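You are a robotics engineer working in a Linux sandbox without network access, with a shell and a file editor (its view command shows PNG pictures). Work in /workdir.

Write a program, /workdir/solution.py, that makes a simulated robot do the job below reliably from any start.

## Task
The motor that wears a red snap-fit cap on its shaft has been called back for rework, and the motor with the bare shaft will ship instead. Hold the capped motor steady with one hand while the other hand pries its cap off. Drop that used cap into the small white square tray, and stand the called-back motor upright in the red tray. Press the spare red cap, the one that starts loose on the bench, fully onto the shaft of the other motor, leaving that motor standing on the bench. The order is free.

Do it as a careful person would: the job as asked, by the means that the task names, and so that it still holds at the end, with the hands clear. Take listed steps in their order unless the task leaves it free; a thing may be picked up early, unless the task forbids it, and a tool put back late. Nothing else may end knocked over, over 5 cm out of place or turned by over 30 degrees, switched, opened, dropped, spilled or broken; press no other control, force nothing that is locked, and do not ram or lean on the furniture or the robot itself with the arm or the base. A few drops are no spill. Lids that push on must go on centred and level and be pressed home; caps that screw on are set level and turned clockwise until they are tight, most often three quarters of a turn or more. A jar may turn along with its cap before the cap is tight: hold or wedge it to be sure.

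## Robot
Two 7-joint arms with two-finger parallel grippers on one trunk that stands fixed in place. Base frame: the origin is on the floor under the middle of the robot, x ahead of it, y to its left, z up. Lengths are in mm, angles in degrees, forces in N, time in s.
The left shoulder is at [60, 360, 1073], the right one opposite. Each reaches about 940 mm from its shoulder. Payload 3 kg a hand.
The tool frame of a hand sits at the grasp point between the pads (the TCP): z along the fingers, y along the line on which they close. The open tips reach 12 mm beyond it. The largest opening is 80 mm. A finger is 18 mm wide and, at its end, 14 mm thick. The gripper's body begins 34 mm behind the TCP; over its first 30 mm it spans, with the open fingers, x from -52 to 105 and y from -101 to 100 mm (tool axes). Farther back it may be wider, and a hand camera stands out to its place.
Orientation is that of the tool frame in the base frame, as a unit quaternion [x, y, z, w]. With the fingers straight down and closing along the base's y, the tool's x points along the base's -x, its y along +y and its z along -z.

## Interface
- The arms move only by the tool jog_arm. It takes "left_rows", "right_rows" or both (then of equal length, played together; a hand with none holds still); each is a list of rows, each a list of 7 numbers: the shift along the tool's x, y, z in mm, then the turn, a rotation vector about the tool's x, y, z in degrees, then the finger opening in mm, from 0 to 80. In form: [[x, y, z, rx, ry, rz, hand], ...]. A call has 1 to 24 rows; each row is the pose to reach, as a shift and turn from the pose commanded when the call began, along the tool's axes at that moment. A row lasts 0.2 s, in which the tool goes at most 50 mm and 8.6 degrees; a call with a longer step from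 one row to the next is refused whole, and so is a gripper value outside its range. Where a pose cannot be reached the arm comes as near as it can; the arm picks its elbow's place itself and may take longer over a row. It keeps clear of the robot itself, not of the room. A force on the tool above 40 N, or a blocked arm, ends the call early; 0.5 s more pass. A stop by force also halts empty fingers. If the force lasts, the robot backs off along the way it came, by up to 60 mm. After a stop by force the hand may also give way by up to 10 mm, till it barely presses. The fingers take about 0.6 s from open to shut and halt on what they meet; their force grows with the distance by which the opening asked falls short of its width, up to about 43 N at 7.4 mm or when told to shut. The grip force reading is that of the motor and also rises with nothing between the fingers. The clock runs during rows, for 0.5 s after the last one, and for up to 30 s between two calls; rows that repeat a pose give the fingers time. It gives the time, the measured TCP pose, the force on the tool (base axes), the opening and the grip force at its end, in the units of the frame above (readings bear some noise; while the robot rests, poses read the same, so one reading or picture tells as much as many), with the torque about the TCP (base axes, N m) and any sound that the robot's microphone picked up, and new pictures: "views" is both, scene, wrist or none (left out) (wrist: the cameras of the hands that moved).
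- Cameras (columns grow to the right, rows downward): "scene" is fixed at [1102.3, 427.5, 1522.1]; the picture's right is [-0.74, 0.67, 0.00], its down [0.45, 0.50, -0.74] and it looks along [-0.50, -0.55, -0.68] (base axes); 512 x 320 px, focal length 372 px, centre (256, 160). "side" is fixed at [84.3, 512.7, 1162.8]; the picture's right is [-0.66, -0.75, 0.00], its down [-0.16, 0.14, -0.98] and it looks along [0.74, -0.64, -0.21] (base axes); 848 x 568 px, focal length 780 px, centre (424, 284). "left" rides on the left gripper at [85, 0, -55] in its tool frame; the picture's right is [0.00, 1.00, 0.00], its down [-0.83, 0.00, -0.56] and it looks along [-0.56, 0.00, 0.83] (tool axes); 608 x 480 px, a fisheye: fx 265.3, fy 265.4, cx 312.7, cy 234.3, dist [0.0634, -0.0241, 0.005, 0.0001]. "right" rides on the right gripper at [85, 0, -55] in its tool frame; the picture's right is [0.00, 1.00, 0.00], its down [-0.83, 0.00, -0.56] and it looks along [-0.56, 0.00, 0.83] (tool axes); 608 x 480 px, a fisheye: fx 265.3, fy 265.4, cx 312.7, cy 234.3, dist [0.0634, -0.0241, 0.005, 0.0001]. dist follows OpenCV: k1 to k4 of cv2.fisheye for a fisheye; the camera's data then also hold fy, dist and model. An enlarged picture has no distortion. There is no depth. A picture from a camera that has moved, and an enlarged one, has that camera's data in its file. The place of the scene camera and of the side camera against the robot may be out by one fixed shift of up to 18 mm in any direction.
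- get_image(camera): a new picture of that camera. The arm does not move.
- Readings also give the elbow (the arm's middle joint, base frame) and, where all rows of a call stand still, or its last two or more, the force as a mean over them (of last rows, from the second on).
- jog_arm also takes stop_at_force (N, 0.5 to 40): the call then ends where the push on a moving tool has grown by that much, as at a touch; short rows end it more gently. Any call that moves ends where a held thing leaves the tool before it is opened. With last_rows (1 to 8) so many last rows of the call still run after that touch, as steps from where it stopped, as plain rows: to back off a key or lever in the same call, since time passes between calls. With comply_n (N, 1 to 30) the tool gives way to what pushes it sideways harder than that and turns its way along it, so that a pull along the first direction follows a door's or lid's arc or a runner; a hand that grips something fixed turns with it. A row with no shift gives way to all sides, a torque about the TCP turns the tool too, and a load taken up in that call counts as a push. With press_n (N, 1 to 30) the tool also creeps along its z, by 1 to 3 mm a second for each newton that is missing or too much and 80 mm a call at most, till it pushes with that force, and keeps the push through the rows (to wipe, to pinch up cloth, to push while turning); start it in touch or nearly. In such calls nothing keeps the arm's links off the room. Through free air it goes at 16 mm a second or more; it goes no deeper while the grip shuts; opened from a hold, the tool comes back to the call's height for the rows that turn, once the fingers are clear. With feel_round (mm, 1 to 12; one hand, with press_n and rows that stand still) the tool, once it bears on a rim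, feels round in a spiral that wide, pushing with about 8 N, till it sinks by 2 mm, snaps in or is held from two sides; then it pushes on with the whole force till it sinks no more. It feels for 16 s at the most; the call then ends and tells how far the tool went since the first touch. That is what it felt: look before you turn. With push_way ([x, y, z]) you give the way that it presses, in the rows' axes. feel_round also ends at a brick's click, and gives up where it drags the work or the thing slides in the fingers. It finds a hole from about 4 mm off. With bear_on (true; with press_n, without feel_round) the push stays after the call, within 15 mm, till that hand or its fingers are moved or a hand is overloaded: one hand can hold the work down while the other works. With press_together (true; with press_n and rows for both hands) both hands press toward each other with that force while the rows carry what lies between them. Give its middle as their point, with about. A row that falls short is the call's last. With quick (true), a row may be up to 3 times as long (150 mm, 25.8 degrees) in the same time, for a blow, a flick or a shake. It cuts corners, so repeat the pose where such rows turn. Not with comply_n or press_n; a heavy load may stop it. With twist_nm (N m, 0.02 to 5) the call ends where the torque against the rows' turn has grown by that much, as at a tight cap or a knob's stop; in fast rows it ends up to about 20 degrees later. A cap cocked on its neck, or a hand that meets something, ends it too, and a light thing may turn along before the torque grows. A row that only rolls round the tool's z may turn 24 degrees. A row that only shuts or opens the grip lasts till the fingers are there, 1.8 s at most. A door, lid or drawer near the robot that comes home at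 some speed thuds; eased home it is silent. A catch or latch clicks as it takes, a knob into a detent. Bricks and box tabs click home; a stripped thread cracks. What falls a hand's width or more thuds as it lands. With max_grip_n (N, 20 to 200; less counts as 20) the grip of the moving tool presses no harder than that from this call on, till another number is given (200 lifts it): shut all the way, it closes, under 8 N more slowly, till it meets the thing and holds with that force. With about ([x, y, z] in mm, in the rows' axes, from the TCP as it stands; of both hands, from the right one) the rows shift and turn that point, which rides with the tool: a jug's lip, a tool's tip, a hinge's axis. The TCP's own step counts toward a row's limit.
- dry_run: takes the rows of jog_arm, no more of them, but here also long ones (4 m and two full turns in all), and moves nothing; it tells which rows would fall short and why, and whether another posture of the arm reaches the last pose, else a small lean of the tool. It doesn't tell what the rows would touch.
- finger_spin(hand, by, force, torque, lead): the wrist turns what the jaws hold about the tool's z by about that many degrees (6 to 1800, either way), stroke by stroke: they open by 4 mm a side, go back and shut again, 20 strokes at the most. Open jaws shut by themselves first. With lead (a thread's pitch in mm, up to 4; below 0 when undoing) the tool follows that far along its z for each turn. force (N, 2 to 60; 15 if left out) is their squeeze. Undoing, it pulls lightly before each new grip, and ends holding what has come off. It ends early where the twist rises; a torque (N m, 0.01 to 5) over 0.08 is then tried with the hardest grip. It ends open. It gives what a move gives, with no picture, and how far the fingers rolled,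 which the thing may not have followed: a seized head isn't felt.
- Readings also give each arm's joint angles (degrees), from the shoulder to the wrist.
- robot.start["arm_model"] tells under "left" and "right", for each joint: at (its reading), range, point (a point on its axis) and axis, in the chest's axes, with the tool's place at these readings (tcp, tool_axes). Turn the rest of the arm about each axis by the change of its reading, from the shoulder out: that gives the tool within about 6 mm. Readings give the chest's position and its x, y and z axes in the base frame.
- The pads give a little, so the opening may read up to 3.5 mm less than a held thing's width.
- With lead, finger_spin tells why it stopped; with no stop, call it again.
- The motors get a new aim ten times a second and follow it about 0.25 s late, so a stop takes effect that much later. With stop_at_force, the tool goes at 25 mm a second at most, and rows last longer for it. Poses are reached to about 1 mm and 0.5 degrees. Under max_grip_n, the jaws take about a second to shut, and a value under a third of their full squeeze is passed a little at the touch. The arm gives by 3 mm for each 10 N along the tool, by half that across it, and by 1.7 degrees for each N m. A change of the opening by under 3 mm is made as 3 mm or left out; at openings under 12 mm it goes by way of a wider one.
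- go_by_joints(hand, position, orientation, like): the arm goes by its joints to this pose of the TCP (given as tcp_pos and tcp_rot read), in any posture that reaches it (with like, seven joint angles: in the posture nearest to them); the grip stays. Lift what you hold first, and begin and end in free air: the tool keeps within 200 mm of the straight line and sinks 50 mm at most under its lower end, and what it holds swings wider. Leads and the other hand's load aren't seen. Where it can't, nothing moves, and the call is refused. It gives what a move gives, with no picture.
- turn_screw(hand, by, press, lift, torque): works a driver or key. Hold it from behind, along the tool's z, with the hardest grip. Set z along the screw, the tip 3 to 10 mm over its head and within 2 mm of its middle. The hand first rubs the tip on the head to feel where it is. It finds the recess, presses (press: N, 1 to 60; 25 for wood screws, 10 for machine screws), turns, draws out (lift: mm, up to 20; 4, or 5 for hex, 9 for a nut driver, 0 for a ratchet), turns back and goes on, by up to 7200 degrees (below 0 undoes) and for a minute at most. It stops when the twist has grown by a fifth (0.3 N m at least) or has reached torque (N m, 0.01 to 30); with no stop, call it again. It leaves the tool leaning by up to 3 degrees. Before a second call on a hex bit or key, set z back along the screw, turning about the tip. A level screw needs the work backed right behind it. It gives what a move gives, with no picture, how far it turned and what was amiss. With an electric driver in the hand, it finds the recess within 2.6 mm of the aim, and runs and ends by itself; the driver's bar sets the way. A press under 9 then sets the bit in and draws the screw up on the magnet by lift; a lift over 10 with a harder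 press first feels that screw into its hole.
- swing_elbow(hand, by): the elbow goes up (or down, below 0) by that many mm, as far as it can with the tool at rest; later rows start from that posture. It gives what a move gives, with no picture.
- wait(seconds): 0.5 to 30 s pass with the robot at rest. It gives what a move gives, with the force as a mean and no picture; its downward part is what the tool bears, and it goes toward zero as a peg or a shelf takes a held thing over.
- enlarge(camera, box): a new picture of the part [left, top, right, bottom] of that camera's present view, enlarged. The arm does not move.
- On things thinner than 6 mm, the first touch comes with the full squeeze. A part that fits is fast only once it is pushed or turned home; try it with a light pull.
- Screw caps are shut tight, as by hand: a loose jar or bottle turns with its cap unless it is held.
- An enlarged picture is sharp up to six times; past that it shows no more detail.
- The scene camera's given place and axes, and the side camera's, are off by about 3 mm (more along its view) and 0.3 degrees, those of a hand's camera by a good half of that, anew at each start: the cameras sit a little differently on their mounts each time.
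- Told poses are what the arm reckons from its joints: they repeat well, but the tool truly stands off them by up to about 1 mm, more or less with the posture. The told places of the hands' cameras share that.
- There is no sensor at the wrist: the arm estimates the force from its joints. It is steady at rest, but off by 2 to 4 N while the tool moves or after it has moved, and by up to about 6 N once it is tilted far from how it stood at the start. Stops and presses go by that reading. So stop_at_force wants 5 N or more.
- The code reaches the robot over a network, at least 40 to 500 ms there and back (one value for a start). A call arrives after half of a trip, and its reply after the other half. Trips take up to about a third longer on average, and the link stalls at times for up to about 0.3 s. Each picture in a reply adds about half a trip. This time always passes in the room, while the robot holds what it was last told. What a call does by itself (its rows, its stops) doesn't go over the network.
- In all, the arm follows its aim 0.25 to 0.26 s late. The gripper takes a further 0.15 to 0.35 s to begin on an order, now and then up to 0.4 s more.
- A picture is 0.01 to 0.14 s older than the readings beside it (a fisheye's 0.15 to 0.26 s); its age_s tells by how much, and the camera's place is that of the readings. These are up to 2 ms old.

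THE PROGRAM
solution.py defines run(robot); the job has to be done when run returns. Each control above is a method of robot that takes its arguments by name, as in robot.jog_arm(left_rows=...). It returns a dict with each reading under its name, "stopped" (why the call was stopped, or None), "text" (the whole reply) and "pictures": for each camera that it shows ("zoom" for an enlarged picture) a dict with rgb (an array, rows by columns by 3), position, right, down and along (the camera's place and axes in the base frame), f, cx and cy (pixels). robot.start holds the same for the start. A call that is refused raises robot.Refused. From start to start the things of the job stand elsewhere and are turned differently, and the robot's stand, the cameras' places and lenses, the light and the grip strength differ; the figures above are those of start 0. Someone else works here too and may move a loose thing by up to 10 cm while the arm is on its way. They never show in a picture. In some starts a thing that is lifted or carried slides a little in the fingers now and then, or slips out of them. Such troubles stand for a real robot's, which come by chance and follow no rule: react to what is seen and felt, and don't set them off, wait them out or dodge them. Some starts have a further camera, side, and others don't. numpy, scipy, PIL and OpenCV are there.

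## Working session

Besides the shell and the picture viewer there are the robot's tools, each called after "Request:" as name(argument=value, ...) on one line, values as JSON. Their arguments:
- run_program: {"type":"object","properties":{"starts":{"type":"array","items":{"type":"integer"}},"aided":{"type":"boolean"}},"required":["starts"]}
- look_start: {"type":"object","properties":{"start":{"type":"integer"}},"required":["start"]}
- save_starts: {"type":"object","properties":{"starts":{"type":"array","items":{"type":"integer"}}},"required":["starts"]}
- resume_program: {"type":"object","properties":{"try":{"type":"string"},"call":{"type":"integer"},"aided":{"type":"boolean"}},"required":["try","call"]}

Start 0 reads:
t: 0.0
left_tcp_pos: [533.1, 232.4, 1083.3]
left_tcp_rot: [0.0, 1.0, 0.0, 0.0]
left_wrist_force: [0.0, 0.0, 0.0]
left_wrist_torque: [0.0, 0.0, 0.0]
left_gripper_width: 79.9
left_finger_force: 0.1
left_joint angles: [8.6, -10.5, 6.2, 128.5, 1.3, 61.8, 14.1]
left_elbow: [82.0, 348.1, 1399.0]
right_tcp_pos: [495.4, -180.5, 1078.7]
right_tcp_rot: [0.0, 1.0, 0.0, 0.0]
right_wrist_force: [0.0, 0.0, 0.0]
right_wrist_torque: [0.0, 0.0, 0.0]
right_gripper_width: 79.9
right_finger_force: 0.2
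right_joint angles: [14.3, -13.5, 7.7, 132.4, 2.0, 61.0, 20.8]
right_elbow: [63.1, -347.9, 1399.0]
chest position: [-0.0, -0.0, 1073.0]
chest axes: [[1.0, -0.0002, 0.0], [0.0002, 1.0, 0.0], [0.0, 0.0, 1.0]]
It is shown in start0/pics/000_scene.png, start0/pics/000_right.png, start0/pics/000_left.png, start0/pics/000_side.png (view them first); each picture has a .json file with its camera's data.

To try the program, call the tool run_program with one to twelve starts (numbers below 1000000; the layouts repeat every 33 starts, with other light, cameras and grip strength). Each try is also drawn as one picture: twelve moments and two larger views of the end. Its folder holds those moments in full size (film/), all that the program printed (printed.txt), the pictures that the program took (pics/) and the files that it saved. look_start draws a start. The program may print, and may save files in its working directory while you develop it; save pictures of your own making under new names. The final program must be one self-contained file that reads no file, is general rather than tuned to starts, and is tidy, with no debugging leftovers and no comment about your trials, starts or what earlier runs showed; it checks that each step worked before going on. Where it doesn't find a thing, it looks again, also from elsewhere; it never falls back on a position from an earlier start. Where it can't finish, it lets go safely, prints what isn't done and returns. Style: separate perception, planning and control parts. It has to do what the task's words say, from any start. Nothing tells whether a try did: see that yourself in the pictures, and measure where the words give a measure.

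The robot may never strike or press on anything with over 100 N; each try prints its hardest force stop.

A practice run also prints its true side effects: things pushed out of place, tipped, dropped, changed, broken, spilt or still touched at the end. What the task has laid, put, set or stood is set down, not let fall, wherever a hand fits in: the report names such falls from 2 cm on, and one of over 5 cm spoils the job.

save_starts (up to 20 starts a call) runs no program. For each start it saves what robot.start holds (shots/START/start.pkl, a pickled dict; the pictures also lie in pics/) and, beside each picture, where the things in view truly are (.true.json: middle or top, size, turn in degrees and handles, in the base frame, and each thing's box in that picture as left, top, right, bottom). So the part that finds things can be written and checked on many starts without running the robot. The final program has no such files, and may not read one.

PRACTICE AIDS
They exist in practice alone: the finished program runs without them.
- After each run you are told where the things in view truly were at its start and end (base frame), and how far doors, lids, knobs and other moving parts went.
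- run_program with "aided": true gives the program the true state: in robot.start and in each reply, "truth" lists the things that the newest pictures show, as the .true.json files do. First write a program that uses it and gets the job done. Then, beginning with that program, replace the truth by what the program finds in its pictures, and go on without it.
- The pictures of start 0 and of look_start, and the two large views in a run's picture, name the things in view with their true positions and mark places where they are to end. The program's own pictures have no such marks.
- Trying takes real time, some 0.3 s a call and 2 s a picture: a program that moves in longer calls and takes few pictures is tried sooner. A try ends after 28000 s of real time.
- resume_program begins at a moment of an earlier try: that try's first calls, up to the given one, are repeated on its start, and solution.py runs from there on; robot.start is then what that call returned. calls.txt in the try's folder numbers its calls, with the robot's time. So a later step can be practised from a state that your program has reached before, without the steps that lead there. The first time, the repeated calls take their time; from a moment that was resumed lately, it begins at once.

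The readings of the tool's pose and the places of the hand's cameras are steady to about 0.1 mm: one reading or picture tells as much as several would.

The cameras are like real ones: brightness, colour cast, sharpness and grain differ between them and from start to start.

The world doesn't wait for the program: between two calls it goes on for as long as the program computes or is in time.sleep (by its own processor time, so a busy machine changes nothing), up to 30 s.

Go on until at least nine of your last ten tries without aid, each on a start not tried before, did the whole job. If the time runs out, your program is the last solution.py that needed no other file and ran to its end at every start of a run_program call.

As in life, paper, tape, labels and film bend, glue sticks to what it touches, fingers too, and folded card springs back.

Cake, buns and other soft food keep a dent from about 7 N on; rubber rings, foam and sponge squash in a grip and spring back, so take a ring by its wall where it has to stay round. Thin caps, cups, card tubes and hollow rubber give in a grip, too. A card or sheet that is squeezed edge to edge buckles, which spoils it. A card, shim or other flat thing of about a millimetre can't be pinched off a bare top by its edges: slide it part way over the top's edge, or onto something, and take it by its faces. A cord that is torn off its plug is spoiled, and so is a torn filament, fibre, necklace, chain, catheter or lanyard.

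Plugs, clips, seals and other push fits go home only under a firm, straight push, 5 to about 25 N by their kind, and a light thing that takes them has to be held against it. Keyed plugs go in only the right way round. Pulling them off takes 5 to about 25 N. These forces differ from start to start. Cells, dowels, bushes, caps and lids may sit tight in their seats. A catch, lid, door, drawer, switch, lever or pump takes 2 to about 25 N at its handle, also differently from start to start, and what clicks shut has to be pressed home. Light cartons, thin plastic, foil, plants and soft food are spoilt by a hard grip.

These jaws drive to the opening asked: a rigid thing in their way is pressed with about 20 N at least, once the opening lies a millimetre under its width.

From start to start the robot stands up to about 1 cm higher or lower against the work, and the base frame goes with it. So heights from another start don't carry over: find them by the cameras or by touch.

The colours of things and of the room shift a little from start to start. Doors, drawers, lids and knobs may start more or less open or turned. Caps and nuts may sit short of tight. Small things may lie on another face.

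```bash
cd /workdir; ls -laR . | head -50; for f in start0/pics/*.json; do echo $f; cat $f; echo; done; nproc; python3 -c "import cv2, scipy, numpy; print(cv2.__version__, scipy.__version__, numpy.__version__)"
```

```text
.:
total 16
drwxr-xr-x  4 agent agent 4096 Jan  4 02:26 .
drwxr-xr-x 22 root  root  4096 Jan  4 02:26 ..
drwxr-xr-x  2 agent agent 4096 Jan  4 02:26 pics
drwxr-xr-x  3 agent agent 4096 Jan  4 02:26 start0

./pics:
total 8
drwxr-xr-x 2 agent agent 4096 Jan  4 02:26 .
drwxr-xr-x 4 agent agent 4096 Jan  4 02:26 ..

./start0:
total 12
drwxr-xr-x 3 agent agent 4096 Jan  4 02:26 .
drwxr-xr-x 4 agent agent 4096 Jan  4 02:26 ..
drwxr-xr-x 2 agent agent 4096 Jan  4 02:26 pics

./start0/pics:
total 1776
drwxr-xr-x 2 agent agent   4096 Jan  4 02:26 .
drwxr-xr-x 3 agent agent   4096 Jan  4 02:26 ..
-rw-r--r-- 1 agent agent    270 Jan  1  1970 000_left.json
-rw-r--r-- 1 agent agent 395574 Jan  1  1970 000_left.png
-rw-r--r-- 1 agent agent    271 Jan  1  1970 000_right.json
-rw-r--r-- 1 agent agent 393832 Jan  1  1970 000_right.png
-rw-r--r-- 1 agent agent    197 Jan  1  1970 000_scene.json
-rw-r--r-- 1 agent agent 248215 Jan  1  1970 000_scene.png
-rw-r--r-- 1 agent agent    194 Jan  1  1970 000_side.json
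-rw-r--r-- 1 agent agent 745542 Jan  1  1970 000_side.png
start0/pics/000_left.json
{"position": [447.5, 232.9, 1137.4], "right": [-0.0012, 1.0, -0.0023], "down": [0.8273, 0.0023, 0.5618], "along": [0.5618, -0.0012, -0.8273], "f": 265.3, "cx": 312.7, "cy": 234.3, "fy": 265.4, "dist": [0.0634, -0.0241, 0.005, 0.0001], "model": "fisheye", "age_s": 0.187}
start0/pics/000_right.json
{"position": [410.5, -180.7, 1133.0], "right": [-0.0017, 1.0, -0.0025], "down": [0.8275, 0.0028, 0.5614], "along": [0.5614, -0.0012, -0.8275], "f": 265.3, "cx": 312.7, "cy": 234.3, "fy": 265.4, "dist": [0.0634, -0.0241, 0.005, 0.0001], "model": "fisheye", "age_s": 0.201}
start0/pics/000_scene.json
{"position": [1102.3, 427.5, 1522.1], "right": [-0.7402, 0.6724, 0.0], "down": [0.4549, 0.5008, -0.7364], "along": [-0.4951, -0.5451, -0.6766], "f": 372.3, "cx": 256.0, "cy": 160.0, "age_s": 0.031}
start0/pics/000_side.json
{"position": [84.3, 512.7, 1162.8], "right": [-0.658, -0.753, 0.0], "down": [-0.1576, 0.1377, -0.9778], "along": [0.7363, -0.6434, -0.2093], "f": 780.3, "cx": 424.0, "cy": 284.0, "age_s": 0.024}
2
4.12.0 1.16.1 2.3.5
```

View /workdir/start0/pics/000_scene.png

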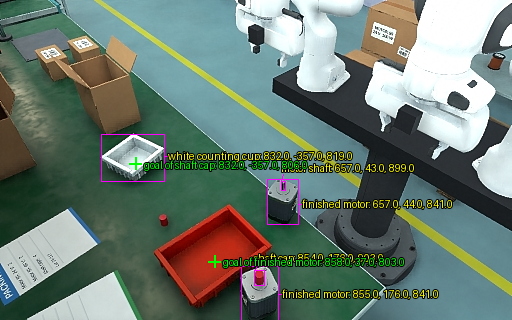

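View /workdir/start0/pics/000_right.png

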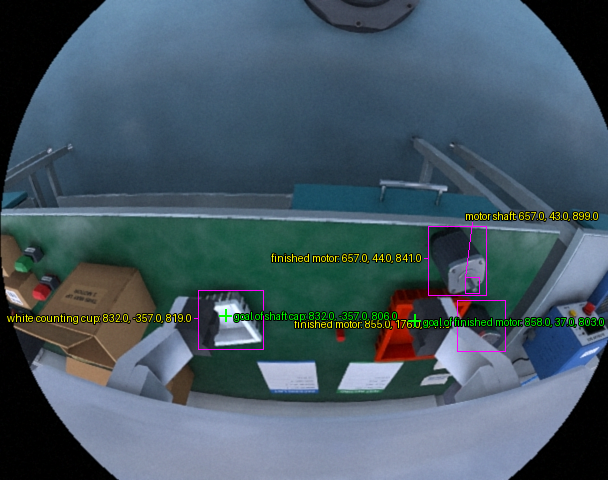

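View /workdir/start0/pics/000_left.png

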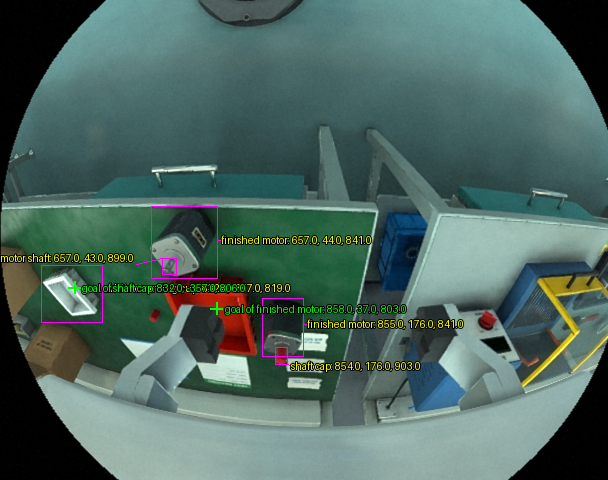

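View /workdir/start0/pics/000_side.png

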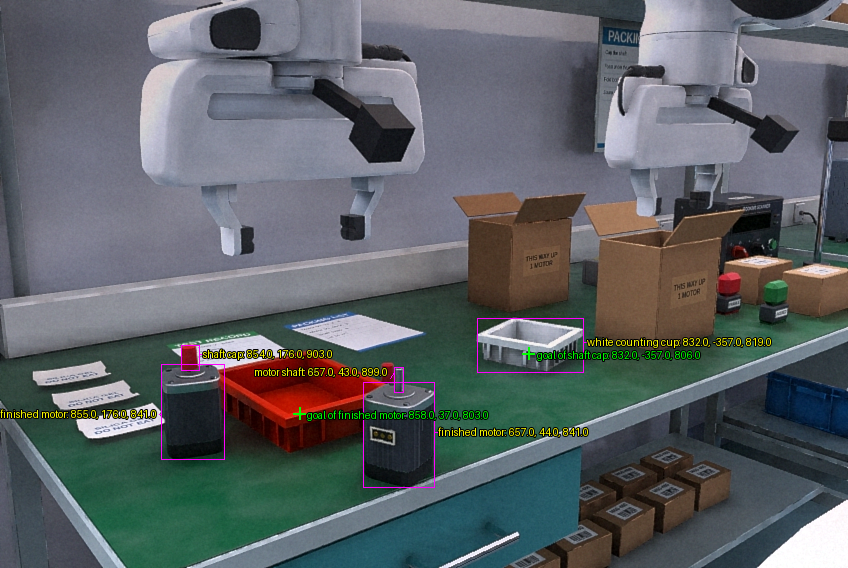

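Request:
save_starts(starts=[0,1,2,3,4,5,6,7,8,9,10,11,12,13,14,15,16,17,18,19])

```text
shots/0: start.pkl, pics/000_scene.true.json, pics/000_right.true.json, pics/000_left.true.json, pics/000_side.true.json
shots/1: start.pkl, pics/000_scene.true.json, pics/000_right.true.json, pics/000_left.true.json, pics/000_side.true.json
shots/2: start.pkl, pics/000_scene.true.json, pics/000_right.true.json, pics/000_left.true.json, pics/000_side.true.json
shots/3: start.pkl, pics/000_scene.true.json, pics/000_right.true.json, pics/000_left.true.json, pics/000_side.true.json
shots/4: start.pkl, pics/000_scene.true.json, pics/000_right.true.json, pics/000_left.true.json, pics/000_side.true.json
shots/5: start.pkl, pics/000_scene.true.json, pics/000_right.true.json, pics/000_left.true.json, pics/000_side.true.json
shots/6: start.pkl, pics/000_scene.true.json, pics/000_right.true.json, pics/000_left.true.json, pics/000_side.true.json
shots/7: start.pkl, pics/000_scene.true.json, pics/000_right.true.json, pics/000_left.true.json, pics/000_side.true.json
shots/8: start.pkl, pics/000_scene.true.json, pics/000_right.true.json, pics/000_left.true.json, pics/000_side.true.json
shots/9: start.pkl, pics/000_scene.true.json, pics/000_right.true.json, pics/000_left.true.json, pics/000_side.true.json
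shots/10: start.pkl, pics/000_scene.true.json, pics/000_right.true.json, pics/000_left.true.json, pics/000_side.true.json
shots/11: start.pkl, pics/000_scene.true.json, pics/000_right.true.json, pics/000_left.true.json, pics/000_side.true.json
shots/12: start.pkl, pics/000_scene.true.json, pics/000_right.true.json, pics/000_left.true.json, pics/000_side.true.json
shots/13: start.pkl, pics/000_scene.true.json, pics/000_right.true.json, pics/000_left.true.json, pics/000_side.true.json
shots/14: start.pkl, pics/000_scene.true.json, pics/000_right.true.json, pics/000_left.true.json, pics/000_side.true.json
shots/15: start.pkl, pics/000_scene.true.json, pics/000_right.true.json, pics/000_left.true.json, pics/000_side.true.json
shots/16: start.pkl, pics/000_scene.true.json, pics/000_right.true.json, pics/000_left.true.json, pics/000_side.true.json
shots/17: start.pkl, pics/000_scene.true.json, pics/000_right.true.json, pics/000_left.true.json, pics/000_side.true.json
shots/18: start.pkl, pics/000_scene.true.json, pics/000_right.true.json, pics/000_left.true.json, pics/000_side.true.json
shots/19: start.pkl, pics/000_scene.true.json, pics/000_right.true.json, pics/000_left.true.json, pics/000_side.true.json
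```

```bash
cd /workdir; ls shots/0 shots/0/pics; cat shots/0/pics/000_scene.true.json; echo; cat shots/0/pics/000_side.true.json; python3 -c "
import pickle
s=pickle.load(open('shots/0/start.pkl','rb'))
for k,v in s.items():
    if k=='pictures':
        for c,p in v.items(): print(c,{a:(b if a!='rgb' else b.shape) for a,b in p.items()})
    else: print(k,v)
"
```

```text
shots/0:
pics
start.pkl

shots/0/pics:
000_left.json
000_left.png
000_left.true.json
000_right.json
000_right.png
000_right.true.json
000_scene.json
000_scene.png
000_scene.true.json
000_side.json
000_side.png
000_side.true.json
{"time_s": 0.0, "things": [{"name": "finished motor", "centre": [855.0, 176.0, 841.0], "size": [60.0, 62.0, 84.0], "yaw": -110.0, "tilt": 0, "foot_top_z": [799.0, 883.0], "box": [241, 266, 278, 320]}, {"name": "shaft cap", "centre": [854.0, 176.0, 903.0], "size": [17.0, 17.0, 25.0], "yaw": -110.0, "tilt": 0, "foot_top_z": [890.0, 915.0], "box": [254, 270, 264, 285]}, {"name": "white counting cup", "centre": [832.0, -357.0, 819.0], "size": [120.0, 120.0, 40.0], "yaw": 105.0, "tilt": 0, "foot_top_z": [799.0, 839.0], "box": [101, 134, 164, 181]}, {"name": "red rework tray", "top": [858.0, 37.0, 803.0], "size": [176.0, 126.0], "yaw": 178.0}, {"name": "finished motor", "centre": [657.0, 44.0, 841.0], "size": [60.0, 62.0, 84.0], "yaw": 20.0, "tilt": 0, "foot_top_z": [799.0, 883.0], "box": [267, 179, 298, 224]}, {"name": "motor shaft", "centre": [657.0, 43.0, 899.0], "moves": "turns", "axis": [0.0, 0.0, 1.0], "pivot": [657.0, 43.0, 889.0], "now": 0.0, "shut_open": [0.0, 360.0], "box": [281, 181, 285, 190]}]}
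{"time_s": 0.0, "things": [{"name": "finished motor", "centre": [855.0, 176.0, 841.0], "size": [60.0, 62.0, 84.0], "yaw": -110.0, "tilt": 0, "foot_top_z": [799.0, 883.0], "box": [161, 364, 224, 459]}, {"name": "shaft cap", "centre": [854.0, 176.0, 903.0], "size": [17.0, 17.0, 25.0], "yaw": -110.0, "tilt": 0, "foot_top_z": [890.0, 915.0], "box": [181, 345, 199, 370]}, {"name": "white counting cup", "centre": [832.0, -357.0, 819.0], "size": [120.0, 120.0, 40.0], "yaw": 105.0, "tilt": 0, "foot_top_z": [799.0, 839.0], "box": [477, 318, 583, 372]}, {"name": "red rework tray", "top": [858.0, 37.0, 803.0], "size": [176.0, 126.0], "yaw": 178.0}, {"name": "finished motor", "centre": [657.0, 44.0, 841.0], "size": [60.0, 62.0, 84.0], "yaw": 20.0, "tilt": 0, "foot_top_z": [799.0, 883.0], "box": [363, 382, 434, 487]}, {"name": "motor shaft", "centre": [657.0, 43.0, 899.0], "moves": "turns", "axis": [0.0, 0.0, 1.0], "pivot": [657.0, 43.0, 889.0], "now": 0.0, "shut_open": [0.0, 360.0], "box": [394, 367, 403, 392]}]}stopped None
text t: 0.0
left_tcp_pos: [533.1, 232.4, 1083.3]
left_tcp_rot: [0.0, 1.0, 0.0, 0.0]
left_wrist_force: [0.0, 0.0, 0.0]
left_wrist_torque: [0.0, 0.0, 0.0]
left_gripper_width: 79.9
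left_finger_force: 0.1
left_joint angles: [8.6, -10.5, 6.2, 128.5, 1.3, 61.8, 14.1]
left_elbow: [82.0, 348.1, 1399.0]
right_tcp_pos: [495.4, -180.5, 1078.7]
right_tcp_rot: [0.0, 1.0, 0.0, 0.0]
right_wrist_force: [0.0, 0.0, 0.0]
right_wrist_torque: [0.0, 0.0, 0.0]
right_gripper_width: 79.9
right_finger_force: 0.2
right_joint angles: [14.3, -13.5, 7.7, 132.4, 2.0, 61.0, 20.8]
right_elbow: [63.1, -347.9, 1399.0]
chest position: [-0.0, -0.0, 1073.0]
chest axes: [[1.0, -0.0002, 0.0], [0.0002, 1.0, 0.0], [0.0, 0.0, 1.0]]
t 0.0
left_tcp_pos [533.1, 232.4, 1083.3]
left_tcp_rot [0.0, 1.0, 0.0, 0.0]
left_wrist_force [0.0, 0.0, 0.0]
left_wrist_torque [0.0, 0.0, 0.0]
left_gripper_width 79.9
left_finger_force 0.1
left_joint angles [8.6, -10.5, 6.2, 128.5, 1.3, 61.8, 14.1]
left_elbow [82.0, 348.1, 1399.0]
right_tcp_pos [495.4, -180.5, 1078.7]
right_tcp_rot [0.0, 1.0, 0.0, 0.0]
right_wrist_force [0.0, 0.0, 0.0]
right_wrist_torque [0.0, 0.0, 0.0]
right_gripper_width 79.9
right_finger_force 0.2
right_joint angles [14.3, -13.5, 7.7, 132.4, 2.0, 61.0, 20.8]
right_elbow [63.1, -347.9, 1399.0]
chest position [-0.0, -0.0, 1073.0]
chest axes [[1.0, -0.0002, 0.0], [0.0002, 1.0, 0.0], [0.0, 0.0, 1.0]]
scene {'position': array([1102.3,  427.5, 1522.1]), 'right': array([-0.7402,  0.6724,  0.    ]), 'down': array([ 0.4549,  0.5008, -0.7364]), 'along': array([-0.4951, -0.5451, -0.6766]), 'f': 372.3, 'cx': 256.0, 'cy': 160.0, 'age_s': 0.031, 'rgb': (320, 512, 3)}
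right {'position': array([ 410.5, -180.7, 1133. ]), 'right': array([-0.0017,  1.    , -0.0025]), 'down': array([0.8275, 0.0028, 0.5614]), 'along': array([ 0.5614, -0.0012, -0.8275]), 'f': 265.3, 'cx': 312.7, 'cy': 234.3, 'fy': 265.4, 'dist': array([ 0.0634, -0.0241,  0.005 ,  0.0001]), 'model': 'fisheye', 'age_s': 0.201, 'rgb': (480, 608, 3)}
left {'position': array([ 447.5,  232.9, 1137.4]), 'right': array([-0.0012,  1.    , -0.0023]), 'down': array([0.8273, 0.0023, 0.5618]), 'along': array([ 0.5618, -0.0012, -0.8273]), 'f': 265.3, 'cx': 312.7, 'cy': 234.3, 'fy': 265.4, 'dist': array([ 0.0634, -0.0241,  0.005 ,  0.0001]), 'model': 'fisheye', 'age_s': 0.187, 'rgb': (480, 608, 3)}
side {'position': array([  84.3,  512.7, 1162.8]), 'right': array([-0.658, -0.753,  0.   ]), 'down': array([-0.1576,  0.1377, -0.9778]), 'along': array([ 0.7363, -0.6434, -0.2093]), 'f': 780.3, 'cx': 424.0, 'cy': 284.0, 'age_s': 0.024, 'rgb': (568, 848, 3)}
arm_model {'left': {'at': [8.61, -10.46, 6.2, 128.53, 1.28, 61.83, 14.09], 'range': [[-164.0, 164.0], [-99.0, 99.0], [-164.0, 164.0], [6.0, 174.0], [-164.0, 164.0], [-33.0, 179.0], [-209.0, 119.0]], 'point': [[60.0, 360.0, 0.0], [60.0, 360.0, 0.0], [3.3, 368.6, 310.8], [81.7, 347.7, 325.6], [447.4, 253.9, 217.3], [447.4, 253.9, 217.3], [532.8, 232.4, 110.4]], 'axis': [[0.0, 0.0, -1.0], [0.1497, 0.9887, 0.0], [0.1794, -0.0272, -0.9834], [0.2538, 0.967, 0.0196], [-0.8553, 0.2149, 0.4715], [0.2437, 0.9699, -0.0001], [-0.0007, 0.0002, 1.0]], 'slides': [False, False, False, False, False, False, False], 'tcp': [532.9, 232.4, 10.4], 'tool_axes': [[-1.0, 0.0002, -0.0007], [0.0002, 1.0, -0.0002], [0.0007, -0.0002, -1.0]]}, 'right': {'at': [14.33, -13.54, 7.7, 132.41, 2.01, 61.02, 20.82], 'range': [[-164.0, 164.0], [-99.0, 99.0], [-164.0, 164.0], [6.0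, 174.0], [-164.0, 164.0], [-33.0, 179.0], [-209.0, 119.0]], 'point': [[60.0, -360.0, 0.0], [60.0, -360.0, 0.0], [-11.7, -378.3, 307.2], [62.6, -347.9, 326.4], [412.9, -211.5, 212.5], [412.9, -211.5, 212.5], [495.2, -180.3, 105.5]], 'axis': [[0.0, 0.0, 1.0], [-0.2475, 0.9689, 0.0], [-0.2268, -0.0579, 0.9722], [-0.3715, 0.9279, -0.0314], [0.8177, 0.311, -0.4844], [-0.3559, 0.9345, -0.0007], [0.0004, -0.0006, -1.0]], 'slides': [False, False, False, False, False, False, False], 'tcp': [495.2, -180.3, 5.5], 'tool_axes': [[-1.0, -0.0004, -0.0004], [-0.0004, 1.0, -0.0006], [0.0004, -0.0006, -1.0]]}}
```

```bash
cd /workdir; cat > tr.py <<'E'
import json,glob,pickle,sys
def truth(s):
    out=[]
    for f in glob.glob(f'/workdir/shots/{s}/pics/*.true.json'):
        for t in json.load(open(f))['things']:
            t=dict(t); t.pop('box',None)
            if t not in out: out.append(t)
    return out
if __name__=='__main__':
  for s in map(int,sys.argv[1:]):
    st=pickle.load(open(f'shots/{s}/start.pkl','rb'))
    print(s, st['left_tcp_pos'],st['right_tcp_pos'],st['chest position'],list(st['pictures']),st['pictures']['scene']['position'],st['pictures']['scene']['f'])
    for t in sorted(truth(s),key=lambda t:t['name']):
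        print('    ',t['name'],t.get('centre',t.get('top')),t.get('size'),t.get('yaw'),t.get('tilt'),t.get('foot_top_z'))
E
python3 tr.py $(seq 0 19)
python3 -c "
from PIL import Image
W=Image.new('RGB',(512*4,320*5))
for s in range(20):
    W.paste(Image.open(f'shots/{s}/pics/000_scene.png'),(512*(s%4),320*(s//4)))
W.save('pics/m.png')"
```

```text
0 [533.1, 232.4, 1083.3] [495.4, -180.5, 1078.7] [-0.0, -0.0, 1073.0] ['scene', 'right', 'left', 'side'] [1102.3  427.5 1522.1] 372.3
     finished motor [855.0, 176.0, 841.0] [60.0, 62.0, 84.0] -110.0 0 [799.0, 883.0]
     finished motor [657.0, 44.0, 841.0] [60.0, 62.0, 84.0] 20.0 0 [799.0, 883.0]
     motor shaft [657.0, 43.0, 899.0] None None None None
     red rework tray [858.0, 37.0, 803.0] [176.0, 126.0] 178.0 None None
     shaft cap [854.0, 176.0, 903.0] [17.0, 17.0, 25.0] -110.0 0 [890.0, 915.0]
     white counting cup [832.0, -357.0, 819.0] [120.0, 120.0, 40.0] 105.0 0 [799.0, 839.0]
1 [614.6, 212.6, 1153.0] [569.9, -239.7, 1101.8] [-0.2, -0.1, 1073.1] ['scene', 'right', 'left', 'side'] [ 752.   585.4 1943.8] 439.6
     finished motor [879.0, 169.0, 847.0] [60.0, 62.0, 84.0] 22.0 0 [805.0, 889.0]
     finished motor [693.0, -154.0, 847.0] [60.0, 62.0, 84.0] -89.0 0 [805.0, 889.0]
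     motor shaft [692.0, -154.0, 905.0] None None None None
     red rework tray [904.0, -24.0, 809.0] [176.0, 126.0] 48.0 None None
     shaft cap [879.0, 168.0, 909.0] [17.0, 17.0, 25.0] 22.0 0 [897.0, 922.0]
     shaft cap [884.0, -185.0, 818.0] [17.0, 17.0, 25.0] 87.0 0 [805.0, 830.0]
     white counting cup [816.0, -354.0, 825.0] [120.0, 120.0, 40.0] -175.0 0 [805.0, 845.0]
2 [584.7, 280.5, 1105.5] [516.4, -121.3, 1105.5] [-0.0, 0.2, 1072.7] ['scene', 'right', 'left', 'side'] [ 456.9 -609.3 1368.6] 426.5
     blow-off box blow button [709.0, 583.0, 856.0] None None None None
     desiccant sachet [850.0, 306.0, 806.0] None None None None
     finished motor [675.0, 180.0, 844.0] [60.0, 62.0, 84.0] -153.0 0 [802.0, 886.0]
     finished motor [663.0, 36.0, 844.0] [60.0, 62.0, 84.0] -125.0 0 [802.0, 886.0]
     motor shaft [662.0, 37.0, 902.0] None None None None
     red rework tray [862.0, 157.0, 806.0] [176.0, 126.0] 4.0 None None
     red rework tray [862.0, 157.0, 825.0] [200.0, 150.0, 45.0] 4.0 0 [802.0, 847.0]
     shaft cap [674.0, 180.0, 906.0] [17.0, 17.0, 25.0] -153.0 0 [893.0, 918.0]
     shaft cap [821.0, -38.0, 814.0] [17.0, 17.0, 25.0] 95.0 0 [802.0, 827.0]
     white counting cup [731.0, -182.0, 822.0] [120.0, 120.0, 40.0] -73.0 0 [802.0, 842.0]
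3 [630.5, 271.1, 1082.0] [516.4, -277.3, 1083.4] [0.1, 0.0, 1072.9] ['scene', 'right', 'left', 'side'] [ 797.   398.3 1629.2] 382.8
     back carton flap [737.0, -642.0, 981.0] None None None None
     blow-off box blow button [810.0, 476.0, 845.0] None None None None
     blow-off box power switch [812.0, 558.0, 845.0] None None None None
     desiccant sachet [894.0, 176.0, 796.0] None None None None
     finished motor [690.0, 83.0, 833.0] [60.0, 62.0, 84.0] -66.0 0 [791.0, 875.0]
     finished motor [575.0, 6.0, 833.0] [60.0, 62.0, 84.0] 31.0 0 [791.0, 875.0]
     front carton flap [582.0, -625.0, 985.0] None None None None
     motor shaft [575.0, 5.0, 891.0] None None None None
     red rework tray [882.0, 13.0, 795.0] [176.0, 126.0] -5.0 None None
     shaft cap [689.0, 83.0, 895.0] [17.0, 17.0, 25.0] -66.0 0 [883.0, 908.0]
     shaft cap [799.0, -155.0, 804.0] [17.0, 17.0, 25.0] 84.0 0 [791.0, 816.0]
     shipping carton [657.0, -633.0, 874.0] [168.0, 118.0, 165.0] -96.0 0 [791.0, 956.0]
     white counting cup [629.0, -322.0, 811.0] [120.0, 120.0, 40.0] 107.0 0 [791.0, 831.0]
4 [418.5, 488.4, 1147.5] [482.2, 56.3, 1126.4] [-0.0, -0.0, 1072.8] ['scene', 'right', 'left', 'side'] [ 389.7  830.3 1633.1] 311.2
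     finished motor [516.0, 508.0, 838.0] [60.0, 62.0, 84.0] 147.0 0 [796.0, 880.0]
     finished motor [735.0, 430.0, 838.0] [60.0, 62.0, 84.0] -46.0 0 [796.0, 880.0]
     front carton flap [881.0, 2.0, 981.0] None None None None
     motor shaft [734.0, 429.0, 895.0] None None None None
     red rework tray [645.0, 685.0, 800.0] [176.0, 126.0] -136.0 None None
     red rework tray [644.0, 685.0, 818.0] [200.0, 150.0, 45.0] -136.0 0 [796.0, 841.0]
     shaft cap [517.0, 509.0, 900.0] [17.0, 17.0, 25.0] 147.0 0 [887.0, 912.0]
     shaft cap [711.0, 494.0, 808.0] [17.0, 17.0, 25.0] 129.0 0 [796.0, 821.0]
     white counting cup [894.0, 233.0, 816.0] [120.0, 120.0, 40.0] -33.0 0 [796.0, 836.0]
5 [505.6, 182.1, 1079.6] [513.9, -298.4, 1133.1] [-0.1, 0.1, 1072.9] ['scene', 'right', 'left', 'side'] [ 783.4  512.2 1556.6] 326.3
     finished motor [723.0, 90.0, 835.0] [60.0, 62.0, 84.0] -171.0 0 [793.0, 877.0]
     finished motor [647.0, -245.0, 835.0] [60.0, 62.0, 84.0] -145.0 0 [793.0, 877.0]
     front carton flap [742.0, -542.0, 976.0] None None None None
     motor shaft [646.0, -244.0, 892.0] None None None None
     red rework tray [841.0, 131.0, 797.0] [176.0, 126.0] -83.0 None None
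     red rework tray [841.0, 131.0, 815.0] [200.0, 150.0, 45.0] -83.0 0 [793.0, 838.0]
     shaft cap [723.0, 91.0, 897.0] [17.0, 17.0, 25.0] -171.0 0 [884.0, 909.0]
     white counting cup [879.0, -369.0, 813.0] [120.0, 120.0, 40.0] -174.0 0 [793.0, 833.0]
6 [563.7, 154.5, 1167.0] [479.7, -261.0, 1149.9] [0.1, 0.1, 1073.0] ['scene', 'right', 'left', 'side'] [ 873.5  506.8 1501.3] 382.5
     finished motor [735.0, 130.0, 849.0] [60.0, 62.0, 84.0] -16.0 0 [807.0, 891.0]
     finished motor [631.0, -154.0, 849.0] [60.0, 62.0, 84.0] -121.0 0 [807.0, 891.0]
     motor shaft [630.0, -153.0, 906.0] None None None None
     red rework tray [847.0, -62.0, 811.0] [176.0, 126.0] -83.0 None None
     shaft cap [735.0, 129.0, 911.0] [17.0, 17.0, 25.0] -16.0 0 [898.0, 923.0]
     white counting cup [788.0, -396.0, 827.0] [120.0, 120.0, 40.0] 96.0 0 [807.0, 847.0]
7 [495.2, 233.6, 1079.4] [591.8, -133.3, 1085.1] [-0.0, 0.1, 1073.0] ['scene', 'right', 'left', 'side'] [ 859.   520.5 1566.8] 415.1
     finished motor [724.0, 188.0, 846.0] [60.0, 62.0, 84.0] -54.0 0 [804.0, 888.0]
     finished motor [774.0, 19.0, 846.0] [60.0, 62.0, 84.0] 99.0 0 [804.0, 888.0]
     front carton flap [751.0, -516.0, 989.0] None None None None
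     motor shaft [775.0, 19.0, 903.0] None None None None
     red rework tray [893.0, 163.0, 808.0] [176.0, 126.0] -174.0 None None
     shaft cap [723.0, 187.0, 908.0] [17.0, 17.0, 25.0] -54.0 0 [895.0, 920.0]
     shaft cap [871.0, -10.0, 816.0] [17.0, 17.0, 25.0] 96.0 0 [804.0, 829.0]
     white counting cup [815.0, -135.0, 824.0] [120.0, 120.0, 40.0] -63.0 0 [804.0, 844.0]
8 [623.8, 275.5, 1083.6] [458.8, -235.7, 1108.7] [0.0, -0.0, 1073.1] ['scene', 'right', 'left', 'side'] [ 793.7  612.  1557.9] 361.1
     blow-off box blow button [768.0, 519.0, 858.0] None None None None
     blow-off box power switch [761.0, 601.0, 858.0] None None None None
     desiccant sachet [886.0, 231.0, 809.0] None None None None
     finished motor [589.0, 261.0, 846.0] [60.0, 62.0, 84.0] 46.0 0 [804.0, 888.0]
     finished motor [605.0, -223.0, 846.0] [60.0, 62.0, 84.0] -45.0 0 [804.0, 888.0]
     front carton flap [658.0, -601.0, 991.0] None None None None
     motor shaft [604.0, -224.0, 904.0] None None None None
     red rework tray [867.0, 61.0, 808.0] [176.0, 126.0] -180.0 None None
     red rework tray [867.0, 61.0, 827.0] [200.0, 150.0, 45.0] -180.0 0 [804.0, 849.0]
     shaft cap [590.0, 260.0, 908.0] [17.0, 17.0, 25.0] 46.0 0 [896.0, 921.0]
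     white counting cup [643.0, -416.0, 824.0] [120.0, 120.0, 40.0] 86.0 0 [804.0, 844.0]
9 [617.1, 317.1, 1079.6] [617.6, -210.3, 1132.8] [-0.1, 0.0, 1073.1] ['scene', 'right', 'left', 'side'] [ 925.1  480.4 1680.1] 351.0
     blow-off box blow button [880.0, 503.0, 845.0] None None None None
     blow-off box power switch [880.0, 586.0, 845.0] None None None None
     finished motor [844.0, 207.0, 833.0] [60.0, 62.0, 84.0] 15.0 0 [791.0, 875.0]
     finished motor [727.0, -50.0, 833.0] [60.0, 62.0, 84.0] 29.0 0 [791.0, 875.0]
     front carton flap [675.0, -602.0, 982.0] None None None None
     motor shaft [728.0, -51.0, 890.0] None None None None
     red rework tray [909.0, 61.0, 795.0] [176.0, 126.0] 1.0 None None
     shaft cap [844.0, 206.0, 895.0] [17.0, 17.0, 25.0] 15.0 0 [882.0, 907.0]
     shaft cap [884.0, -128.0, 803.0] [17.0, 17.0, 25.0] 85.0 0 [791.0, 816.0]
     white counting cup [881.0, -404.0, 811.0] [120.0, 120.0, 40.0] -123.0 0 [791.0, 831.0]
10 [564.3, 150.8, 1082.2] [602.1, -339.5, 1092.7] [0.0, -0.1, 1072.9] ['scene', 'right', 'left', 'side'] [ 765.6  346.  1662.9] 419.3
     back carton flap [776.0, -683.0, 981.0] None None None None
     finished motor [710.0, 21.0, 836.0] [60.0, 62.0, 84.0] -116.0 0 [794.0, 878.0]
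     finished motor [638.0, -68.0, 836.0] [60.0, 62.0, 84.0] -26.0 0 [794.0, 878.0]
     front carton flap [615.0, -666.0, 985.0] None None None None
     motor shaft [637.0, -69.0, 893.0] None None None None
     red rework tray [891.0, -31.0, 798.0] [176.0, 126.0] 174.0 None None
     shaft cap [709.0, 22.0, 898.0] [17.0, 17.0, 25.0] -116.0 0 [885.0, 910.0]
     shaft cap [833.0, -196.0, 806.0] [17.0, 17.0, 25.0] 84.0 0 [794.0, 819.0]
     shipping carton [694.0, -674.0, 876.0] [168.0, 118.0, 165.0] -96.0 0 [794.0, 959.0]
     white counting cup [830.0, -353.0, 814.0] [120.0, 120.0, 40.0] -142.0 0 [794.0, 834.0]
11 [610.6, 126.9, 1067.9] [563.2, -409.9, 1151.3] [0.1, 0.0, 1073.0] ['scene', 'right', 'left', 'side'] [1128.6 -703.8 1861.9] 439.6
     back carton flap [742.0, -663.0, 985.0] None None None None
     blow-off box blow button [817.0, 455.0, 848.0] None None None None
     desiccant sachet [901.0, 155.0, 799.0] None None None None
     finished motor [697.0, 31.0, 836.0] [60.0, 62.0, 84.0] -22.0 0 [794.0, 878.0]
     finished motor [552.0, -303.0, 836.0] [60.0, 62.0, 84.0] -161.0 0 [794.0, 878.0]
     front carton flap [578.0, -645.0, 979.0] None None None None
     motor shaft [551.0, -302.0, 894.0] None None None None
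     packing bench left drawer [735.0, -59.0, 684.0] None None None None
     red rework tray [866.0, -5.0, 798.0] [176.0, 126.0] 89.0 None None
     red rework tray [866.0, -5.0, 817.0] [200.0, 150.0, 45.0] 89.0 0 [794.0, 839.0]
     shaft cap [697.0, 30.0, 898.0] [17.0, 17.0, 25.0] -22.0 0 [886.0, 911.0]
     shaft cap [805.0, -177.0, 807.0] [17.0, 17.0, 25.0] 84.0 0 [794.0, 819.0]
     shipping carton [663.0, -654.0, 877.0] [168.0, 118.0, 165.0] -96.0 0 [794.0, 959.0]
     white counting cup [735.0, -344.0, 814.0] [120.0, 120.0, 40.0] 47.0 0 [794.0, 834.0]
12 [503.8, 329.4, 1114.9] [495.1, -139.9, 1079.3] [0.1, 0.0, 1073.0] ['scene', 'right', 'left', 'side'] [ 684.5  573.7 1648.4] 351.3
     blow-off box blow button [691.0, 588.0, 850.0] None None None None
     finished motor [726.0, 297.0, 838.0] [60.0, 62.0, 84.0] -19.0 0 [796.0, 880.0]
     finished motor [594.0, -13.0, 838.0] [60.0, 62.0, 84.0] -142.0 0 [796.0, 880.0]
     motor shaft [594.0, -12.0, 896.0] None None None None
     red rework tray [840.0, 143.0, 800.0] [176.0, 126.0] -173.0 None None
     shaft cap [726.0, 296.0, 900.0] [17.0, 17.0, 25.0] -19.0 0 [887.0, 912.0]
     shaft cap [820.0, -31.0, 808.0] [17.0, 17.0, 25.0] 97.0 0 [796.0, 821.0]
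     white counting cup [833.0, -223.0, 816.0] [120.0, 120.0, 40.0] -135.0 0 [796.0, 836.0]
13 [443.2, 276.4, 1093.7] [625.1, -206.9, 1069.2] [0.1, 0.0, 1073.2] ['scene', 'right', 'left', 'side'] [ 794.5  482.9 1636.3] 399.5
     back carton flap [861.0, -512.0, 994.0] None None None None
     finished motor [695.0, 198.0, 842.0] [60.0, 62.0, 84.0] 180.0 0 [800.0, 884.0]
     finished motor [643.0, -60.0, 842.0] [60.0, 62.0, 84.0] 130.0 0 [800.0, 884.0]
     front carton flap [709.0, -524.0, 993.0] None None None None
     motor shaft [643.0, -59.0, 900.0] None None None None
     red rework tray [862.0, 150.0, 804.0] [176.0, 126.0] -175.0 None None
     shaft cap [695.0, 199.0, 904.0] [17.0, 17.0, 25.0] 180.0 0 [892.0, 917.0]
     shaft cap [836.0, -23.0, 813.0] [17.0, 17.0, 25.0] 95.0 0 [800.0, 825.0]
     shipping carton [786.0, -518.0, 883.0] [168.0, 118.0, 165.0] -85.0 0 [800.0, 965.0]
     white counting cup [804.0, -241.0, 820.0] [120.0, 120.0, 40.0] -29.0 0 [800.0, 840.0]
14 [426.3, 300.1, 1129.3] [621.7, -206.8, 1157.9] [0.1, -0.1, 1073.0] ['scene', 'right', 'left', 'side'] [ 850.2  695.7 1517.8] 353.1
     back carton flap [900.0, -496.0, 995.0] None None None None
     finished motor [783.0, 321.0, 852.0] [60.0, 62.0, 84.0] 102.0 0 [810.0, 894.0]
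     finished motor [740.0, -32.0, 852.0] [60.0, 62.0, 84.0] -22.0 0 [810.0, 894.0]
     front carton flap [734.0, -506.0, 999.0] None None None None
     motor shaft [739.0, -33.0, 910.0] None None None None
     red rework tray [875.0, 176.0, 814.0] [176.0, 126.0] 95.0 None None
     shaft cap [784.0, 322.0, 914.0] [17.0, 17.0, 25.0] 102.0 0 [901.0, 926.0]
     shipping carton [816.0, -501.0, 892.0] [168.0, 118.0, 165.0] -87.0 0 [810.0, 975.0]
     white counting cup [877.0, -319.0, 830.0] [120.0, 120.0, 40.0] -57.0 0 [810.0, 850.0]
15 [480.3, 221.9, 1081.8] [510.3, -180.3, 1139.6] [0.0, 0.1, 1073.1] ['scene', 'right', 'left', 'side'] [1027.7  435.7 1673.5] 423.2
     finished motor [712.0, 261.0, 852.0] [60.0, 62.0, 84.0] 76.0 0 [810.0, 894.0]
     finished motor [678.0, -108.0, 852.0] [60.0, 62.0, 84.0] -116.0 0 [810.0, 894.0]
     front carton flap [718.0, -554.0, 1004.0] None None None None
     motor shaft [677.0, -108.0, 910.0] None None None None
     red rework tray [843.0, 96.0, 814.0] [176.0, 126.0] -63.0 None None
     shaft cap [713.0, 261.0, 914.0] [17.0, 17.0, 25.0] 76.0 0 [901.0, 926.0]
     white counting cup [906.0, -300.0, 830.0] [120.0, 120.0, 40.0] -103.0 0 [810.0, 850.0]
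16 [397.5, 378.7, 1143.5] [595.4, 36.5, 1088.8] [0.0, 0.0, 1073.1] ['scene', 'right', 'left', 'side'] [ 797.1  882.  1445.5] 357.3
     back carton flap [726.0, -244.0, 1000.0] None None None None
     finished motor [562.0, 415.0, 850.0] [60.0, 62.0, 84.0] -156.0 0 [808.0, 892.0]
     finished motor [783.0, 121.0, 850.0] [60.0, 62.0, 84.0] -159.0 0 [808.0, 892.0]
     front carton flap [572.0, -233.0, 1002.0] None None None None
     front carton flap [882.0, -256.0, 993.0] None None None None
     motor shaft [783.0, 122.0, 908.0] None None None None
     red rework tray [828.0, 410.0, 812.0] [176.0, 126.0] 176.0 None None
     shaft cap [562.0, 416.0, 912.0] [17.0, 17.0, 25.0] -156.0 0 [900.0, 925.0]
     shaft cap [775.0, 243.0, 821.0] [17.0, 17.0, 25.0] 86.0 0 [808.0, 833.0]
     shipping carton [648.0, -238.0, 891.0] [168.0, 118.0, 165.0] -94.0 0 [808.0, 973.0]
     white counting cup [577.0, 75.0, 828.0] [120.0, 120.0, 40.0] -77.0 0 [808.0, 848.0]
17 [425.9, 512.9, 1052.6] [476.3, 93.0, 1054.7] [0.0, 0.1, 1073.1] ['scene', 'right', 'left', 'side'] [ 228.6  925.9 1529.3] 327.9
     desiccant sachet [486.0, 839.0, 803.0] None None None None
     finished motor [399.0, 611.0, 842.0] [60.0, 62.0, 84.0] 105.0 0 [800.0, 884.0]
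     finished motor [410.0, 485.0, 842.0] [60.0, 62.0, 84.0] 76.0 0 [800.0, 884.0]
     front carton flap [891.0, 59.0, 990.0] None None None None
     motor shaft [411.0, 485.0, 900.0] None None None None
     packing bench left drawer [545.0, 557.0, 690.0] None None None None
     red rework tray [543.0, 704.0, 842.0] [176.0, 126.0] 134.0 None None
     red rework tray [543.0, 704.0, 824.0] [200.0, 150.0, 45.0] 134.0 179 [800.0, 848.0]
     shaft cap [400.0, 611.0, 904.0] [17.0, 17.0, 25.0] 105.0 0 [892.0, 917.0]
     shaft cap [681.0, 533.0, 813.0] [17.0, 17.0, 25.0] 133.0 0 [800.0, 825.0]
     white counting cup [661.0, 279.0, 820.0] [120.0, 120.0, 40.0] -44.0 0 [800.0, 840.0]
18 [484.7, -23.2, 1140.3] [298.9, -463.1, 1128.5] [0.0, -0.1, 1073.0] ['scene', 'right', 'left', 'side'] [1098.  -269.8 1646.1] 400.0
     finished motor [556.0, -407.0, 850.0] [60.0, 62.0, 84.0] 154.0 0 [808.0, 892.0]
     finished motor [400.0, -527.0, 850.0] [60.0, 62.0, 84.0] -88.0 0 [808.0, 892.0]
     motor shaft [399.0, -527.0, 908.0] None None None None
     red rework tray [701.0, -535.0, 812.0] [176.0, 126.0] 140.0 None None
     shaft cap [557.0, -406.0, 912.0] [17.0, 17.0, 25.0] 154.0 0 [899.0, 924.0]
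     shaft cap [562.0, -640.0, 820.0] [17.0, 17.0, 25.0] 50.0 0 [808.0, 833.0]
     white counting cup [397.0, -921.0, 828.0] [120.0, 120.0, 40.0] 43.0 0 [808.0, 848.0]
19 [591.4, 228.1, 1086.6] [576.7, -244.3, 1158.2] [-0.1, 0.1, 1073.0] ['scene', 'right', 'left', 'side'] [1208.7 -546.5 1972.6] 439.6
     back carton flap [849.0, -526.0, 999.0] None None None None
     desiccant sachet [883.0, 307.0, 812.0] None None None None
     finished motor [683.0, 210.0, 850.0] [60.0, 62.0, 84.0] 60.0 0 [808.0, 892.0]
     finished motor [721.0, -237.0, 850.0] [60.0, 62.0, 84.0] 52.0 0 [808.0, 892.0]
     front carton flap [688.0, -533.0, 996.0] None None None None
     motor shaft [722.0, -238.0, 908.0] None None None None
     packing bench left drawer [751.0, 71.0, 697.0] None None None None
     red rework tray [871.0, 136.0, 812.0] [176.0, 126.0] -177.0 None None
     red rework tray [871.0, 136.0, 830.0] [200.0, 150.0, 45.0] -177.0 0 [808.0, 853.0]
     shaft cap [683.0, 210.0, 912.0] [17.0, 17.0, 25.0] 60.0 0 [899.0, 924.0]
     shaft cap [838.0, -36.0, 820.0] [17.0, 17.0, 25.0] 93.0 0 [808.0, 833.0]
     shipping carton [770.0, -529.0, 890.0] [168.0, 118.0, 165.0] -87.0 0 [808.0, 973.0]
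     white counting cup [889.0, -264.0, 828.0] [120.0, 120.0, 40.0] -147.0 0 [808.0, 848.0]
```

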